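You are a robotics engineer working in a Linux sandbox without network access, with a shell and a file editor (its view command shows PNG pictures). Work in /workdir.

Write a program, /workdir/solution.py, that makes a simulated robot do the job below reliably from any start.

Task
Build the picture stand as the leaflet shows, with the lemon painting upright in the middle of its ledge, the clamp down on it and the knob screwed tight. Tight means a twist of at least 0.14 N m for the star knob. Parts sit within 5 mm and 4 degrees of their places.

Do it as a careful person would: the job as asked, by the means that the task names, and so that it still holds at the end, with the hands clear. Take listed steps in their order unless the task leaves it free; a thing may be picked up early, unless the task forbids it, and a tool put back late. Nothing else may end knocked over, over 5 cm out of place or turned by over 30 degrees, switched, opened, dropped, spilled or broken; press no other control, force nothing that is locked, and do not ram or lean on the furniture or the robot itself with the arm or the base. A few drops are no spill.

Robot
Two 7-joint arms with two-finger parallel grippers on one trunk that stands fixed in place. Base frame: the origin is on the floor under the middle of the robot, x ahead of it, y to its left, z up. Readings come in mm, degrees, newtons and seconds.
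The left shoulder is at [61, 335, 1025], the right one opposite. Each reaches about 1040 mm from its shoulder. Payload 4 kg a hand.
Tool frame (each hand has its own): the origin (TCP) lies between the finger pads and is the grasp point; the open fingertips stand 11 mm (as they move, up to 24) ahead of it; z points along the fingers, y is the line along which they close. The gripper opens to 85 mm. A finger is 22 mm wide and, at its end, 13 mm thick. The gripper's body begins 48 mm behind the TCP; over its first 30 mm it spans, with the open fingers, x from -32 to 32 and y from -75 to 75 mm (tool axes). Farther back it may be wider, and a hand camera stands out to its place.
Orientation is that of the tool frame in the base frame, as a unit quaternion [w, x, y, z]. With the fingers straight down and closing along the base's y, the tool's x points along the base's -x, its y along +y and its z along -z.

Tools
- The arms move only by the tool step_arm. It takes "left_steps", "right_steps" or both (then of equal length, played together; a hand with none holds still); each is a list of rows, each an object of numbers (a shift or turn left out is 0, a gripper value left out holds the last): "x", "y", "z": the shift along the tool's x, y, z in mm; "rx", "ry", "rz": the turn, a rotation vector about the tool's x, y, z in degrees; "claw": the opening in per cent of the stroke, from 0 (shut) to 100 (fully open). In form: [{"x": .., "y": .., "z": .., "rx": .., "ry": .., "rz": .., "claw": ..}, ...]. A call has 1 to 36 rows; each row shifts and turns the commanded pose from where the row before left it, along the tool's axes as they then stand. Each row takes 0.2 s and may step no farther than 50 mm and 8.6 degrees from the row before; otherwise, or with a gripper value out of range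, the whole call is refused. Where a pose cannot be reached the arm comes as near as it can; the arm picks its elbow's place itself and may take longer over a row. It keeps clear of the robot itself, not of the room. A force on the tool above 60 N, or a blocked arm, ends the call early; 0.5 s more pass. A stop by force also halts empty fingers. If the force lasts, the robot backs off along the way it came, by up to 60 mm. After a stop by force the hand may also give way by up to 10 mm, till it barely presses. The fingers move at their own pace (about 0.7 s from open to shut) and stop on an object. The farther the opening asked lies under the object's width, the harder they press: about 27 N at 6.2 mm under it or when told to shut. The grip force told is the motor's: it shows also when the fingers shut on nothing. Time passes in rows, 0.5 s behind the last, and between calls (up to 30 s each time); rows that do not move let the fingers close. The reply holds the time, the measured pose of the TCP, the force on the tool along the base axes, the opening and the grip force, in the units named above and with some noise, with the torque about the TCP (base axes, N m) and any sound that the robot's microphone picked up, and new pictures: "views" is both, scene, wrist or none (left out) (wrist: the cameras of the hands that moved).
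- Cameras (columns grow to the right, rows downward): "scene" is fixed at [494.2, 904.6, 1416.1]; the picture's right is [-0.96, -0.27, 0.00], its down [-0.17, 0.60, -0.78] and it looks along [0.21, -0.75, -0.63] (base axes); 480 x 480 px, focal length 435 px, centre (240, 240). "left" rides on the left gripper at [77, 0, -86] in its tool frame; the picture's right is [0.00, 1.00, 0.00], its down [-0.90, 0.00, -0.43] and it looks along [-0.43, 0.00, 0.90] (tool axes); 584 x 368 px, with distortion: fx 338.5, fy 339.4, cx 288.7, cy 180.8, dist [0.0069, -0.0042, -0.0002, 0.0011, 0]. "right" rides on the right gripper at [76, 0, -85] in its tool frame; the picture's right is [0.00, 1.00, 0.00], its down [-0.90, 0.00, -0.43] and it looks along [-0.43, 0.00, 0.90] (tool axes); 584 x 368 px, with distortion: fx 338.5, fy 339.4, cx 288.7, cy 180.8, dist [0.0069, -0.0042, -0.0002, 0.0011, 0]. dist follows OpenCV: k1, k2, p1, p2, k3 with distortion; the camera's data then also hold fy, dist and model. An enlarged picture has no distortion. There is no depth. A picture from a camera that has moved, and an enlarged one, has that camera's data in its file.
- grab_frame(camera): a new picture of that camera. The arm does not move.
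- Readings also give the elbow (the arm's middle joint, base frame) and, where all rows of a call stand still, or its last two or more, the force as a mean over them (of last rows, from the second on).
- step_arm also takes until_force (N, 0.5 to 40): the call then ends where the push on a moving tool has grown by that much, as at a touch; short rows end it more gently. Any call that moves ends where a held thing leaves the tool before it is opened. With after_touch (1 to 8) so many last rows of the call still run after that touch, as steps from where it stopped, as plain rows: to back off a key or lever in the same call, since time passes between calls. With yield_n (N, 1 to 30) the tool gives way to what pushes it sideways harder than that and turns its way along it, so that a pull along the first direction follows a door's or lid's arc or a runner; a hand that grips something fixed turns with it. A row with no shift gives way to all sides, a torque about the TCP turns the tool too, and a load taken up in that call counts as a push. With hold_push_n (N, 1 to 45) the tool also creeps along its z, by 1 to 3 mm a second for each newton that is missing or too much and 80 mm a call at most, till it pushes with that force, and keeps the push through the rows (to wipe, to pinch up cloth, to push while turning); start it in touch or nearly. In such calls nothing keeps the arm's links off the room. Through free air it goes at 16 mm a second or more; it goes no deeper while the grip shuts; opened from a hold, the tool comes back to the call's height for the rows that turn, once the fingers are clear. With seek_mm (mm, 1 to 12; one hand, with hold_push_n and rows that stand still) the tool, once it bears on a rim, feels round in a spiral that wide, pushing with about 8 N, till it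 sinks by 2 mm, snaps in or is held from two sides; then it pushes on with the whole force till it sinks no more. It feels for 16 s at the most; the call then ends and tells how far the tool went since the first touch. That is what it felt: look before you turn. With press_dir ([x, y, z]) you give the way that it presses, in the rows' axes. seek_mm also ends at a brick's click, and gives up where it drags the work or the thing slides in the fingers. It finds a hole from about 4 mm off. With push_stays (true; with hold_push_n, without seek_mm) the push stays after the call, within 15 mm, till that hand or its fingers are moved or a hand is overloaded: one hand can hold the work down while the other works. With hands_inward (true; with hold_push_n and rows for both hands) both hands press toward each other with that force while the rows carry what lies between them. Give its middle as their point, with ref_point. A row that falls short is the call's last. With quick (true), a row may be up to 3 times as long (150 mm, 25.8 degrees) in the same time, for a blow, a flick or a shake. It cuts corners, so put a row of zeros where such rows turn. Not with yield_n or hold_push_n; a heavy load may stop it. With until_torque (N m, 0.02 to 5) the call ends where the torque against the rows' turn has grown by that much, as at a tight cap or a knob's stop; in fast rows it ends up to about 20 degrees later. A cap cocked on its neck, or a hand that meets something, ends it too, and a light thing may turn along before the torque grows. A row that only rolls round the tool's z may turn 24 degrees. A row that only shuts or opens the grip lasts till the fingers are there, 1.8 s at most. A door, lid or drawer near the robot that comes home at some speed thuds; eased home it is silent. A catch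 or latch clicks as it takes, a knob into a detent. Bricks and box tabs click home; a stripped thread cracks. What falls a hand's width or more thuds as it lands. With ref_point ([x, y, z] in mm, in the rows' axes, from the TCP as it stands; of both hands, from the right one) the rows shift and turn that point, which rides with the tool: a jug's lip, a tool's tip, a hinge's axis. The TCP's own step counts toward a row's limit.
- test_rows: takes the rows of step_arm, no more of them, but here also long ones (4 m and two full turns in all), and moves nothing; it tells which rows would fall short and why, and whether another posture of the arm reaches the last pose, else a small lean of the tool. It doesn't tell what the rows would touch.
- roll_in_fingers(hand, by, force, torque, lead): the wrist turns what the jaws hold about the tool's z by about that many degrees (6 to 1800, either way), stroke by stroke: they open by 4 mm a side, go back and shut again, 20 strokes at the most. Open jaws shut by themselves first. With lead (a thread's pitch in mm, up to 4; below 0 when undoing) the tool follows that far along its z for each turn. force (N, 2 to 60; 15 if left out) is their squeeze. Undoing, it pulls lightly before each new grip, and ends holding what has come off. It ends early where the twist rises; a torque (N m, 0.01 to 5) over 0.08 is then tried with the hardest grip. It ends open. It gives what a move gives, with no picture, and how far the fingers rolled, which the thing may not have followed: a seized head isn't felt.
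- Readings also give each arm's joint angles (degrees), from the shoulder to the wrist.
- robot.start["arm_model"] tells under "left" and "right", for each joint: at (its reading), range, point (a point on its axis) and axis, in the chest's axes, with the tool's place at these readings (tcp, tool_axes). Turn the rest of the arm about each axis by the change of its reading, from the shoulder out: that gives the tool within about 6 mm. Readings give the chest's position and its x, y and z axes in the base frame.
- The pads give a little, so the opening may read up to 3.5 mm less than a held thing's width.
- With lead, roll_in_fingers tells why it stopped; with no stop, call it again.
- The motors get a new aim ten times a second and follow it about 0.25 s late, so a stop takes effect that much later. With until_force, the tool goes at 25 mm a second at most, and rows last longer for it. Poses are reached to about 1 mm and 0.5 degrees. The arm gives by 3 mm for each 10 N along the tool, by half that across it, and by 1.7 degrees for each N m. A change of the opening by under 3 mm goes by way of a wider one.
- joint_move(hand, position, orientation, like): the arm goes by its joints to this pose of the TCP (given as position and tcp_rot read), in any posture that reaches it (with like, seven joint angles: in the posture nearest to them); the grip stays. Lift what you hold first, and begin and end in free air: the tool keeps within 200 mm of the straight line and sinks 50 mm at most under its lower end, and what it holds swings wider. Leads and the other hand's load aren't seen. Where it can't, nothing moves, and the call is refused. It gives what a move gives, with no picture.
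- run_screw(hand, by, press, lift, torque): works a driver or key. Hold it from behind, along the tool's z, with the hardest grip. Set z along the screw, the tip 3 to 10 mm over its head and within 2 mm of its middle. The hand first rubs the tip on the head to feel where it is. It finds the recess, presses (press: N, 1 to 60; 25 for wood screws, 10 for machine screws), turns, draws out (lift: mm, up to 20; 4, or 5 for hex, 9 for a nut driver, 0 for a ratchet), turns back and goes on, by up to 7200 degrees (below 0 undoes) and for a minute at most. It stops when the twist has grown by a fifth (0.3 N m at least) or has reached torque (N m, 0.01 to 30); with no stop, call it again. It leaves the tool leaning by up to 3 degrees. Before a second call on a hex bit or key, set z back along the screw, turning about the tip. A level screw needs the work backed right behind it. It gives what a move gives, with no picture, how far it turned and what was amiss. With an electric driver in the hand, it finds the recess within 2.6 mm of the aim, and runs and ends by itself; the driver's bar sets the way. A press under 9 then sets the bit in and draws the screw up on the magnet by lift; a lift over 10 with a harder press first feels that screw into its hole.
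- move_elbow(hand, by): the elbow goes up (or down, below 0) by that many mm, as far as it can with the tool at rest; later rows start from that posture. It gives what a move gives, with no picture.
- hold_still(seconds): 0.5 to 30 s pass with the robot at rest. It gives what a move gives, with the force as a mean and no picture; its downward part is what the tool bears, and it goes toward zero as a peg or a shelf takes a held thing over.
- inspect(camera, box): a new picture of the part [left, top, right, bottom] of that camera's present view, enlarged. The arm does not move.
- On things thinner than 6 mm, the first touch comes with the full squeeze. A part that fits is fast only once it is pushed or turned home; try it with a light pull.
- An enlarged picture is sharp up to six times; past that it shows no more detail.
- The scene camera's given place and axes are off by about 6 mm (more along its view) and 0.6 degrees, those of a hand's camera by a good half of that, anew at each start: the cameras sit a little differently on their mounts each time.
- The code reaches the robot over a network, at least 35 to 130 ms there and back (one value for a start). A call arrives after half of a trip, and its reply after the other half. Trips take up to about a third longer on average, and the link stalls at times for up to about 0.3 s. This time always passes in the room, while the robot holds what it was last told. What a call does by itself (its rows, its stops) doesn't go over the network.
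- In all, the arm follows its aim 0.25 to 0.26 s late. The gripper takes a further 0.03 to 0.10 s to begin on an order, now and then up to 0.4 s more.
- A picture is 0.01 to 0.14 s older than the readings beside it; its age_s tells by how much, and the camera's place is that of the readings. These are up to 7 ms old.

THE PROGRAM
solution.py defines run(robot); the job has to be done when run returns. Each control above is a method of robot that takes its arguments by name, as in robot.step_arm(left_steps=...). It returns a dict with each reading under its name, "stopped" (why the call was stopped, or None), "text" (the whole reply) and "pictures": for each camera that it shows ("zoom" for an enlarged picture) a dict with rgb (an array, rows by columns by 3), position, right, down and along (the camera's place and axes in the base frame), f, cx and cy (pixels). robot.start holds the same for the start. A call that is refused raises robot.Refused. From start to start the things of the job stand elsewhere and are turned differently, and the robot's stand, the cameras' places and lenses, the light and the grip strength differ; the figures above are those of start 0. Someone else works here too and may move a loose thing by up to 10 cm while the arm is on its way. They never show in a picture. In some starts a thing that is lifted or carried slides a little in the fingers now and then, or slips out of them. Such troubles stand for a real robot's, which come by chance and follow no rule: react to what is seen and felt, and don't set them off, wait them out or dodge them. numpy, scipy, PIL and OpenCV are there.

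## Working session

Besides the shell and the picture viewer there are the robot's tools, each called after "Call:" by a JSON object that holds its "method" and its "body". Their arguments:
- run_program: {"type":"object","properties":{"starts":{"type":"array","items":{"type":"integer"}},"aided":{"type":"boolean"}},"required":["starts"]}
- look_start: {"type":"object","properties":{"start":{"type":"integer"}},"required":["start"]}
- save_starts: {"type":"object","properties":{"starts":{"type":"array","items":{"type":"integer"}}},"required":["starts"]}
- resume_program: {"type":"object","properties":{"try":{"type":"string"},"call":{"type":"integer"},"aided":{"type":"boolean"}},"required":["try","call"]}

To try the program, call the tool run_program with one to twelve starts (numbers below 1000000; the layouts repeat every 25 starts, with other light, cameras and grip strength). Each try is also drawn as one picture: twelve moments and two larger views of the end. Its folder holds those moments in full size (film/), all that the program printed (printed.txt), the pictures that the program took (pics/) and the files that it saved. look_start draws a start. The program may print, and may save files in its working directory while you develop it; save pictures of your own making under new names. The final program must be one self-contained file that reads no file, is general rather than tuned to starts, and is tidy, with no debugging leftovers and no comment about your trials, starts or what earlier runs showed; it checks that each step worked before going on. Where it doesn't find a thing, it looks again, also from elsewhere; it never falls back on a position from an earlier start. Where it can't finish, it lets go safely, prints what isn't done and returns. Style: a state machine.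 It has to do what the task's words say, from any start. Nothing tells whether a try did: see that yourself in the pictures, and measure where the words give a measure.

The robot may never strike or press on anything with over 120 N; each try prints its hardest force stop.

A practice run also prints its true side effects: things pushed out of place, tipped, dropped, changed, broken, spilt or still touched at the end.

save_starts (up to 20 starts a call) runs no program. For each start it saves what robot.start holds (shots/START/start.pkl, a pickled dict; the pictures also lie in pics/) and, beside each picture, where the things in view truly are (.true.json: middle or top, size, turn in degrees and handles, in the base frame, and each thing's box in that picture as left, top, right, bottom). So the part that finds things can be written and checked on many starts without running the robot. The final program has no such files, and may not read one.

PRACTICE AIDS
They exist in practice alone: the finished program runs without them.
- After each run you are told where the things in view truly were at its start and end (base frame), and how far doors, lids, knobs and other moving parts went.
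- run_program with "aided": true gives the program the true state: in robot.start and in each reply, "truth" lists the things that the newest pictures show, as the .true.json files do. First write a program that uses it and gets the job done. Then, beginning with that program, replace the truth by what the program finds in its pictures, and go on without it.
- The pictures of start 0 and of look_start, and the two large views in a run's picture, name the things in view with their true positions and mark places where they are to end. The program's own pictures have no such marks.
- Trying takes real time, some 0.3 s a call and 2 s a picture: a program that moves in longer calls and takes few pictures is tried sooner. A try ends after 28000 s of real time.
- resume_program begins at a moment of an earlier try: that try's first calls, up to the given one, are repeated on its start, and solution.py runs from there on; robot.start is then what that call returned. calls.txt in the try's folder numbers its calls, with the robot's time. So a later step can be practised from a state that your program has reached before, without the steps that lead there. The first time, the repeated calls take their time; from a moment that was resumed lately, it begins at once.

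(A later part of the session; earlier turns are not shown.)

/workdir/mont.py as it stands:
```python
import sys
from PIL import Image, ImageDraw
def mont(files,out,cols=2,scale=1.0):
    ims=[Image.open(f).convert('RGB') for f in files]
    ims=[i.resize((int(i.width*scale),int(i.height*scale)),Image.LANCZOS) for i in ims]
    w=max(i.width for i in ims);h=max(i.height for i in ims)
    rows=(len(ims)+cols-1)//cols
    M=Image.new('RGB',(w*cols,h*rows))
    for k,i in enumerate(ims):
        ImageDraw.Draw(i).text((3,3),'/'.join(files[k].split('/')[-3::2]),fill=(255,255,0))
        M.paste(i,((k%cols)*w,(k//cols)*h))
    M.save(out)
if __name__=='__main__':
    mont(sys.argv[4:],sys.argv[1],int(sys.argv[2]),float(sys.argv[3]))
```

Call:
{"method": "run_program", "body": {"starts": [58,60,62,63,65,66,67,70,71,77]}}

```text
start 58: the program ran to its end; ended at 1357 s after 582 calls; force stops 0; side effects: none; picture: runs/037_start58/film.png
truly, at the start (base frame, mm): stand base middle [661.0, 98.0, 766.0], turned -178.0 degrees; long mast middle [672.0, 244.0, 747.0], turned -91.0 degrees; side post middle [615.0, 306.0, 748.0], turned -92.0 degrees; side post middle [620.0, 380.0, 748.0], turned -89.0 degrees; canvas ledge middle [533.0, -236.0, 758.0], turned 94.0 degrees; top rail middle [698.0, 492.0, 749.0], turned 179.0 degrees; lemon painting middle [894.0, -154.0, 826.0], turned -103.0 degrees; canvas clamp middle [635.0, -382.0, 769.0], turned -116.0 degrees; star knob middle [619.0, -176.0, 761.0], turned 124.0 degrees
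truly, at the end (base frame, mm): stand base middle [624.0, 50.0, 766.0], turned -83.0 degrees; long mast middle [628.0, 48.0, 900.0], turned -83.0 degrees; side post middle [605.0, 137.0, 847.0], turned -83.0 degrees; side post middle [626.0, -41.0, 847.0], turned -83.0 degrees; canvas ledge middle [593.0, 46.0, 806.0], turned -83.0 degrees; top rail middle [635.0, 49.0, 926.0], turned 97.0 degrees; lemon painting middle [601.0, 45.0, 881.0], turned -83.0 degrees; canvas clamp middle [633.0, 48.0, 980.0], turned -83.0 degrees; star knob middle [621.0, 46.0, 996.0], turned 129.0 degrees
The left hand is to lay the base
The left hand is to fit the mast
The left hand is to fit the right post
The left hand is to fit the left post
The left hand is to lay the ledge
The left hand is to fit the ledge
The left hand is to fit the rail
The right hand is to draw the painting
The right hand is to fit the painting
The right hand is to fit the clamp
The right hand is to fit the knob
Trouble: the knob is no longer where it was
The right hand is to lay the knob
The right hand is to fit the knob
The stand is built and the knob is tight

start 60: the program ran to its end; ended at 1092 s after 477 calls; force stops 0; side effects: none; picture: runs/037_start60/film.png
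truly, at the start (base frame, mm): stand base middle [628.0, 52.0, 766.0], turned -92.0 degrees; long mast middle [690.0, 250.0, 747.0], turned -90.0 degrees; side post middle [646.0, 303.0, 748.0], turned -96.0 degrees; side post middle [640.0, 353.0, 748.0], turned -88.0 degrees; canvas ledge middle [573.0, -278.0, 758.0], turned -79.0 degrees; top rail middle [641.0, 487.0, 749.0], turned -136.0 degrees; lemon painting middle [811.0, -231.0, 826.0], turned -85.0 degrees; canvas clamp middle [806.0, 63.0, 769.0], turned 39.0 degrees; star knob middle [588.0, -129.0, 761.0], turned 154.0 degrees; knob block middle [695.0, -295.0, 749.0], turned -90.0 degrees; painting rest middle [811.0, -231.0, 751.0], turned -85.0 degrees
truly, at the end (base frame, mm): stand base middle [628.0, 52.0, 766.0], turned -92.0 degrees; long mast middle [632.0, 50.0, 900.0], turned -93.0 degrees; side post middle [624.0, 141.0, 847.0], turned -93.0 degrees; side post middle [616.0, -38.0, 847.0], turned -93.0 degrees; canvas ledge middle [597.0, 53.0, 806.0], turned -92.0 degrees; top rail middle [639.0, 49.0, 926.0], turned -92.0 degrees; lemon painting middle [605.0, 53.0, 881.0], turned -92.0 degrees; canvas clamp middle [637.0, 48.0, 980.0], turned -92.0 degrees; star knob middle [625.0, 48.0, 996.0], turned -110.0 degrees
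The left hand is to fit the mast
The left hand is to fit the right post
The left hand is to fit the left post
The left hand is to fit the ledge
The right hand is to fit the rail
The right hand is to draw the painting
The left hand is to fit the painting
Trouble: the painting is not seen at its place
The left hand is to fit the clamp
The right hand is to fit the knob
The stand is built and the knob is tight

start 62: the program ran to its end; ended at 1138 s after 512 calls; force stops 0; side effects: none; picture: runs/037_start62/film.png
truly, at the start (base frame, mm): stand base middle [693.0, -28.0, 766.0], turned -90.0 degrees; long mast middle [755.0, 170.0, 747.0], turned -79.0 degrees; side post middle [704.0, 252.0, 748.0], turned -86.0 degrees; side post middle [661.0, 315.0, 748.0], turned -92.0 degrees; canvas ledge middle [617.0, -312.0, 758.0], turned -94.0 degrees; top rail middle [712.0, 466.0, 749.0], turned -104.0 degrees; lemon painting middle [931.0, -258.0, 826.0], turned -106.0 degrees; canvas clamp middle [752.0, -237.0, 769.0], turned -100.0 degrees; star knob middle [723.0, -415.0, 761.0], turned -19.0 degrees; knob block middle [745.0, -345.0, 749.0], turned -90.0 degrees
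truly, at the end (base frame, mm): stand base middle [625.0, -34.0, 766.0], turned -83.0 degrees; long mast middle [629.0, -33.0, 900.0], turned -83.0 degrees; side post middle [628.0, -125.0, 847.0], turned -83.0 degrees; side post middle [606.0, 54.0, 847.0], turned -83.0 degrees; canvas ledge middle [594.0, -38.0, 806.0], turned -83.0 degrees; top rail middle [635.0, -32.0, 926.0], turned 97.0 degrees; lemon painting middle [602.0, -38.0, 881.0], turned -83.0 degrees; canvas clamp middle [634.0, -33.0, 980.0], turned -83.0 degrees; star knob middle [622.0, -34.0, 996.0], turned 171.0 degrees
The right hand is to lay the base
The left hand is to fit the mast
The left hand is to fit the right post
The left hand is to fit the left post
The left hand is to fit the ledge
The left hand is to fit the rail
The right hand is to draw the painting
Trouble: the painting is no longer where it was
The right hand is to draw the painting
The right hand is to fit the painting
The right hand is to fit the clamp
The right hand is to fit the knob
The stand is built and the knob is tight

start 63: the program ran to its end; ended at 1336 s after 586 calls; force stops 0; side effects: none; picture: runs/037_start63/film.png
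truly, at the start (base frame, mm): stand base middle [689.0, -75.0, 766.0], turned -89.0 degrees; long mast middle [719.0, 134.0, 747.0], turned -92.0 degrees; side post middle [713.0, 196.0, 748.0], turned -87.0 degrees; side post middle [731.0, 275.0, 748.0], turned -98.0 degrees; canvas ledge middle [604.0, -384.0, 758.0], turned -83.0 degrees; top rail middle [652.0, 417.0, 749.0], turned -64.0 degrees; lemon painting middle [922.0, -326.0, 826.0], turned -81.0 degrees; canvas clamp middle [860.0, -151.0, 769.0], turned 57.0 degrees; star knob middle [741.0, -265.0, 761.0], turned 69.0 degrees; knob block middle [745.0, -395.0, 749.0], turned -90.0 degrees
truly, at the end (base frame, mm): stand base middle [624.0, -52.0, 766.0], turned -97.0 degrees; long mast middle [627.0, -53.0, 900.0], turned -97.0 degrees; side post middle [604.0, -141.0, 847.0], turned -97.0 degrees; side post middle [626.0, 38.0, 847.0], turned -97.0 degrees; canvas ledge middle [592.0, -48.0, 806.0], turned -97.0 degrees; top rail middle [634.0, -53.0, 926.0], turned -97.0 degrees; lemon painting middle [600.0, -49.0, 881.0], turned -97.0 degrees; canvas clamp middle [632.0, -54.0, 980.0], turned -97.0 degrees; star knob middle [620.0, -52.0, 996.0], turned -57.0 degrees
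The left hand is to lay the base
The left hand is to fit the mast
Trouble: the mast is no longer where it was
The left hand is to fit the mast
The left hand is to fit the right post
The left hand is to fit the left post
The right hand is to fit the ledge
The left hand is to lay the rail
The right hand is to fit the rail
The right hand is to draw the painting
The right hand is to fit the painting
The right hand is to lay the clamp
The left hand is to fit the clamp
The right hand is to fit the knob
The right hand is to push the rest
The stand is built and the knob is tight

start 65: the program ran to its end; ended at 1222 s after 548 calls; force stops 0; side effects: none; picture: runs/037_start65/film.png
truly, at the start (base frame, mm): stand base middle [663.0, 38.0, 766.0], turned -91.0 degrees; long mast middle [739.0, 233.0, 747.0], turned -91.0 degrees; side post middle [645.0, 289.0, 748.0], turned -98.0 degrees; side post middle [775.0, 380.0, 748.0], turned -61.0 degrees; canvas ledge middle [674.0, -180.0, 758.0], turned 168.0 degrees; top rail middle [726.0, 472.0, 749.0], turned -1.0 degrees; lemon painting middle [899.0, -238.0, 826.0], turned -72.0 degrees; canvas clamp middle [900.0, 48.0, 769.0], turned 167.0 degrees; star knob middle [646.0, -284.0, 761.0], turned 126.0 degrees; knob block middle [745.0, -295.0, 749.0], turned -90.0 degrees
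truly, at the end (base frame, mm): stand base middle [663.0, 38.0, 766.0], turned -91.0 degrees; long mast middle [667.0, 38.0, 900.0], turned -91.0 degrees; side post middle [657.0, 128.0, 847.0], turned -91.0 degrees; canvas ledge middle [632.0, 38.0, 806.0], turned -91.0 degrees; top rail middle [674.0, 38.0, 926.0], turned -91.0 degrees; lemon painting middle [640.0, 39.0, 881.0], turned -91.0 degrees; canvas clamp middle [672.0, 37.0, 980.0], turned -91.0 degrees; star knob middle [660.0, 37.0, 996.0], turned -107.0 degrees
The left hand is to lay the clamp
The left hand is to fit the mast
The left hand is to fit the right post
The left hand is to fit the left post
The right hand is to lay the ledge
The right hand is to fit the ledge
The left hand is to fit the rail
The right hand is to draw the painting
The right hand is to fit the painting
Trouble: the painting is not seen at its place
The right hand is to fit the clamp
The right hand is to fit the knob
The right hand is to push the rest
The stand is built and the knob is tight

start 66: the program ran to its end; ended at 1185 s after 539 calls; force stops 0; side effects: none; picture: runs/037_start66/film.png
truly, at the start (base frame, mm): stand base middle [611.0, 14.0, 766.0], turned -88.0 degrees; long mast middle [654.0, 190.0, 747.0], turned -93.0 degrees; side post middle [611.0, 260.0, 748.0], turned -91.0 degrees; side post middle [646.0, 297.0, 748.0], turned -90.0 degrees; canvas ledge middle [737.0, -215.0, 758.0], turned 176.0 degrees; top rail middle [759.0, 441.0, 749.0], turned 62.0 degrees; lemon painting middle [937.0, -183.0, 826.0], turned -91.0 degrees; canvas clamp middle [777.0, -30.0, 769.0], turned -16.0 degrees; star knob middle [548.0, -198.0, 761.0], turned 125.0 degrees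; knob block middle [695.0, -345.0, 749.0], turned -90.0 degrees
truly, at the end (base frame, mm): stand base middle [610.0, 14.0, 766.0], turned -88.0 degrees; long mast middle [614.0, 14.0, 900.0], turned -88.0 degrees; side post middle [600.0, 104.0, 847.0], turned -88.0 degrees; side post middle [605.0, -76.0, 847.0], turned -88.0 degrees; canvas ledge middle [579.0, 13.0, 806.0], turned -88.0 degrees; top rail middle [621.0, 14.0, 926.0], turned -88.0 degrees; lemon painting middle [587.0, 14.0, 881.0], turned -88.0 degrees; canvas clamp middle [619.0, 13.0, 980.0], turned -88.0 degrees; star knob middle [607.0, 13.0, 996.0], turned 141.0 degrees
The left hand is to fit the mast
The left hand is to fit the right post
The left hand is to fit the left post
The right hand is to lay the ledge
The left hand is to fit the ledge
The left hand is to fit the rail
Trouble: the rail is no longer where it was
The left hand is to fit the rail
The right hand is to draw the painting
The right hand is to draw the painting
The right hand is to fit the painting
The right hand is to fit the clamp
The right hand is to fit the knob
The right hand is to push the rest
The stand is built and the knob is tight

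start 67: the program ran to its end; ended at 1330 s after 588 calls; force stops 0; side effects: none; picture: runs/037_start67/film.png
truly, at the start (base frame, mm): stand base middle [681.0, -12.0, 766.0], turned 165.0 degrees; long mast middle [682.0, 180.0, 747.0], turned -95.0 degrees; side post middle [671.0, 242.0, 748.0], turned -89.0 degrees; side post middle [649.0, 318.0, 748.0], turned -94.0 degrees; canvas ledge middle [561.0, -312.0, 758.0], turned 78.0 degrees; top rail middle [747.0, 419.0, 749.0], turned 148.0 degrees; lemon painting middle [838.0, -321.0, 826.0], turned -106.0 degrees; canvas clamp middle [731.0, -244.0, 769.0], turned 72.0 degrees; star knob middle [713.0, -427.0, 761.0], turned 80.0 degrees; knob block middle [695.0, -345.0, 749.0], turned -90.0 degrees
truly, at the end (base frame, mm): stand base middle [630.0, -9.0, 766.0], turned -90.0 degrees; long mast middle [634.0, -9.0, 900.0], turned -90.0 degrees; side post middle [621.0, 81.0, 847.0], turned -90.0 degrees; side post middle [622.0, -100.0, 847.0], turned -90.0 degrees; canvas ledge middle [598.0, -9.0, 806.0], turned -90.0 degrees; top rail middle [640.0, -9.0, 926.0], turned 90.0 degrees; lemon painting middle [606.0, -7.0, 881.0], turned -90.0 degrees; canvas clamp middle [638.0, -10.0, 980.0], turned -90.0 degrees; star knob middle [627.0, -10.0, 996.0], turned -43.0 degrees
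The right hand is to lay the base
Trouble: the base is no longer where it was
The right hand is to lay the base
The left hand is to fit the mast
The left hand is to fit the right post
The left hand is to fit the left post
The left hand is to lay the ledge
The left hand is to fit the ledge
Trouble: the ledge is no longer where it was
The left hand is to fit the ledge
Trouble: the ledge is no longer where it was
The left hand is to fit the ledge
The left hand is to fit the rail
The right hand is to draw the painting
The right hand is to fit the painting
The left hand is to fit the clamp
The right hand is to fit the knob
The stand is built and the knob is tight

start 70: the program ran to its end; ended at 1181 s after 528 calls; force stops 0; side effects: none; picture: runs/037_start70/film.png
truly, at the start (base frame, mm): stand base middle [680.0, 106.0, 766.0], turned -97.0 degrees; long mast middle [665.0, 291.0, 747.0], turned -88.0 degrees; side post middle [636.0, 343.0, 748.0], turned -90.0 degrees; side post middle [625.0, 422.0, 748.0], turned -95.0 degrees; canvas ledge middle [567.0, -300.0, 758.0], turned 117.0 degrees; top rail middle [729.0, 484.0, 749.0], turned -174.0 degrees; lemon painting middle [804.0, -226.0, 826.0], turned -78.0 degrees; canvas clamp middle [542.0, -103.0, 769.0], turned 119.0 degrees; star knob middle [696.0, -360.0, 761.0], turned -164.0 degrees; knob block middle [695.0, -245.0, 749.0], turned -90.0 degrees
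truly, at the end (base frame, mm): stand base middle [624.0, 102.0, 766.0], turned -83.0 degrees; long mast middle [628.0, 102.0, 900.0], turned -83.0 degrees; side post middle [605.0, 190.0, 847.0], turned -83.0 degrees; side post middle [626.0, 11.0, 847.0], turned -83.0 degrees; canvas ledge middle [593.0, 99.0, 806.0], turned -83.0 degrees; top rail middle [634.0, 103.0, 926.0], turned 97.0 degrees; lemon painting middle [601.0, 100.0, 881.0], turned -83.0 degrees; canvas clamp middle [633.0, 102.0, 980.0], turned -84.0 degrees; star knob middle [621.0, 101.0, 996.0], turned -82.0 degrees
The right hand is to lay the base
The left hand is to fit the mast
The left hand is to fit the right post
The left hand is to fit the left post
The right hand is to lay the ledge
The left hand is to fit the ledge
The left hand is to fit the rail
The right hand is to draw the painting
The left hand is to fit the painting
Trouble: the painting is not seen at its place
The left hand is to fit the clamp
The right hand is to fit the knob
The stand is built and the knob is tight

start 71: the program ran to its end; ended at 1131 s after 516 calls; force stops 0; side effects: none; picture: runs/037_start71/film.png
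truly, at the start (base frame, mm): stand base middle [665.0, 39.0, 766.0], turned -179.0 degrees; long mast middle [653.0, 184.0, 747.0], turned -91.0 degrees; side post middle [731.0, 288.0, 748.0], turned -96.0 degrees; side post middle [652.0, 387.0, 748.0], turned -95.0 degrees; canvas ledge middle [554.0, -280.0, 758.0], turned -81.0 degrees; top rail middle [702.0, 453.0, 749.0], turned -172.0 degrees; lemon painting middle [850.0, -203.0, 826.0], turned -117.0 degrees; canvas clamp middle [727.0, -117.0, 769.0], turned -120.0 degrees; star knob middle [657.0, -403.0, 761.0], turned 115.0 degrees; knob block middle [695.0, -295.0, 749.0], turned -90.0 degrees
truly, at the end (base frame, mm): stand base middle [630.0, -1.0, 766.0], turned -90.0 degrees; long mast middle [634.0, -1.0, 900.0], turned -90.0 degrees; side post middle [622.0, 89.0, 847.0], turned -90.0 degrees; side post middle [621.0, -91.0, 847.0], turned -90.0 degrees; canvas ledge middle [599.0, -1.0, 806.0], turned -90.0 degrees; top rail middle [641.0, -1.0, 926.0], turned 90.0 degrees; lemon painting middle [607.0, -1.0, 881.0], turned -90.0 degrees; canvas clamp middle [639.0, -2.0, 980.0], turned -90.0 degrees; star knob middle [627.0, -2.0, 996.0], turned -102.0 degrees
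The right hand is to lay the clamp
The right hand is to lay the base
The left hand is to fit the mast
The left hand is to fit the right post
The left hand is to fit the left post
The left hand is to fit the ledge
The left hand is to fit the rail
The right hand is to fit the painting
The right hand is to fit the clamp
The right hand is to fit the knob
The stand is built and the knob is tight

start 77: the program ran to its end; ended at 1426 s after 647 calls; force stops 0; side effects: none; picture: runs/037_start77/film.png
truly, at the start (base frame, mm): stand base middle [672.0, 65.0, 766.0], turned 166.0 degrees; long mast middle [671.0, 261.0, 747.0], turned -92.0 degrees; side post middle [708.0, 357.0, 748.0], turned -88.0 degrees; side post middle [629.0, 416.0, 748.0], turned -86.0 degrees; canvas ledge middle [545.0, -230.0, 758.0], turned 91.0 degrees; top rail middle [653.0, 488.0, 749.0], turned -3.0 degrees; lemon painting middle [795.0, -235.0, 826.0], turned -88.0 degrees; canvas clamp middle [903.0, -125.0, 769.0], turned -107.0 degrees; star knob middle [685.0, -161.0, 761.0], turned -3.0 degrees; knob block middle [695.0, -245.0, 749.0], turned -90.0 degrees; painting rest middle [795.0, -235.0, 751.0], turned -88.0 degrees
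truly, at the end (base frame, mm): stand base middle [626.0, 62.0, 766.0], turned -83.0 degrees; long mast middle [630.0, 63.0, 900.0], turned -83.0 degrees; side post middle [628.0, -28.0, 847.0], turned -83.0 degrees; side post middle [607.0, 151.0, 847.0], turned -83.0 degrees; canvas ledge middle [595.0, 59.0, 806.0], turned -83.0 degrees; top rail middle [636.0, 64.0, 926.0], turned -83.0 degrees; lemon painting middle [603.0, 60.0, 881.0], turned -83.0 degrees; canvas clamp middle [634.0, 64.0, 980.0], turned -84.0 degrees; star knob middle [623.0, 62.0, 996.0], turned -80.0 degrees
The left hand is to lay the base
The left hand is to fit the mast
The left hand is to fit the right post
Trouble: the left arm was stopped on its way: stopped (left hand): the held thing left the tool; the commanded pose is now the measured one
The left hand is to lay the right post
The right hand is to fit the right post
The left hand is to fit the left post
The right hand is to lay the ledge
The right hand is to fit the ledge
The left hand is to fit the rail
Trouble: the rail did not come up
The left hand is to fit the rail
The right hand is to draw the painting
The right hand is to fit the painting
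The right hand is to lay the clamp
The left hand is to fit the clamp
The right hand is to fit the knob
The stand is built and the knob is tight
```

```bash
cd /workdir; cmp solution.py runs/037_start65/solution.py && echo same; python3 mont.py /tmp/m.png 5 0.6 $(for s in 58 60 62 63 65 66 67 70 71 77; do ls runs/037_start$s/film/11_*; done)
```

```text
same
```

View /tmp/m.png

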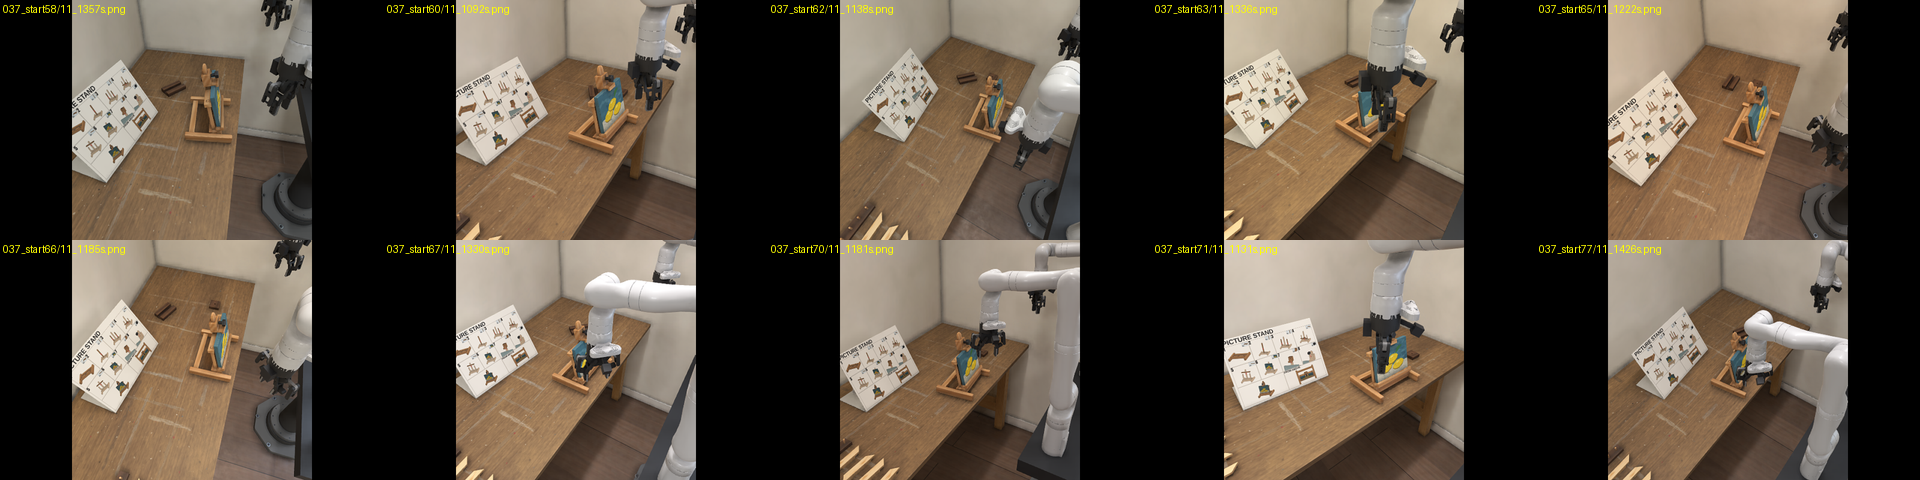

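View /workdir/runs/037_start65/film.png

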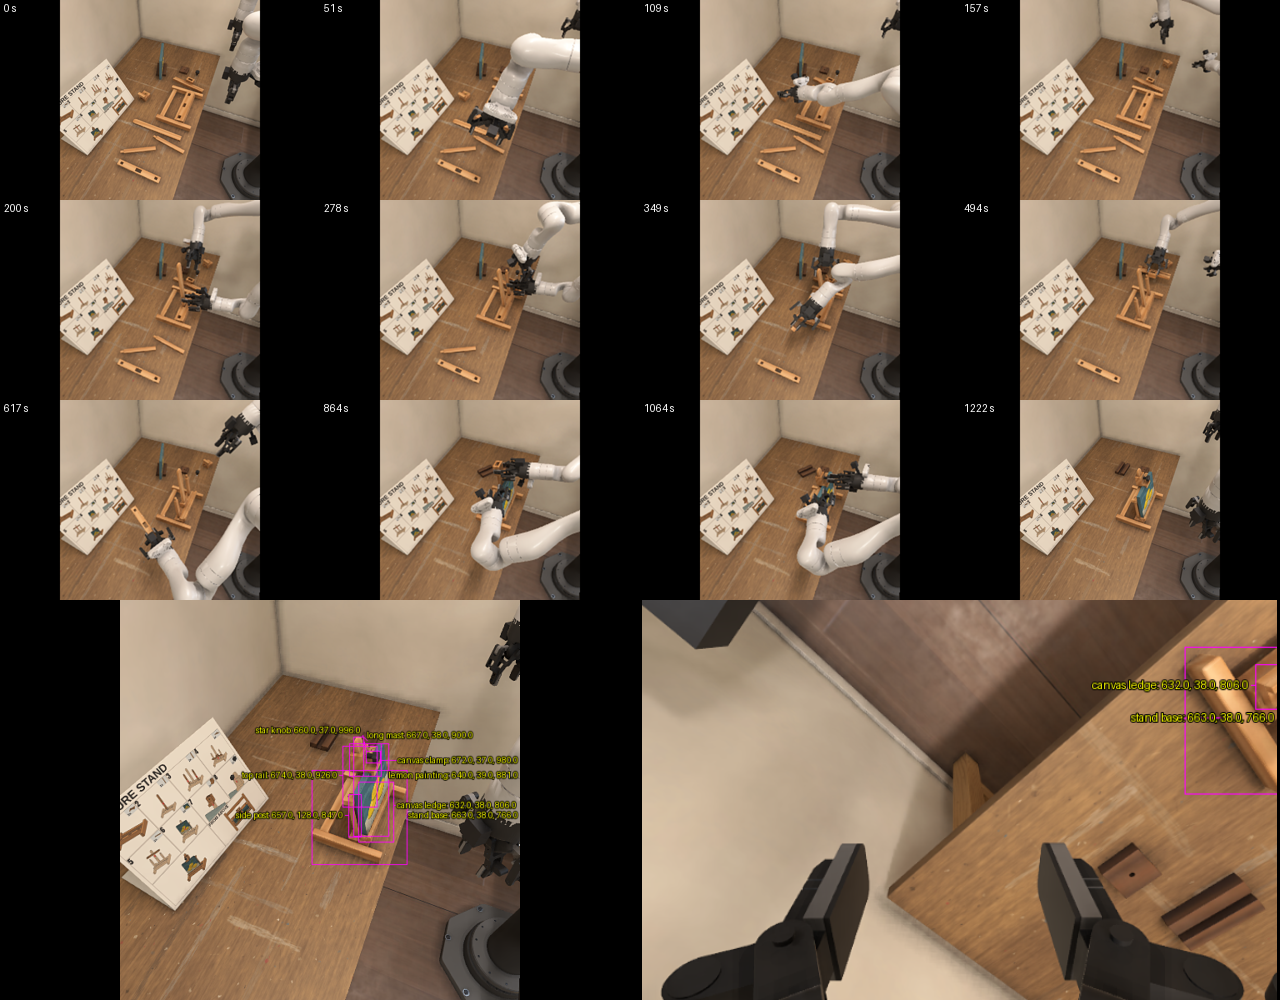

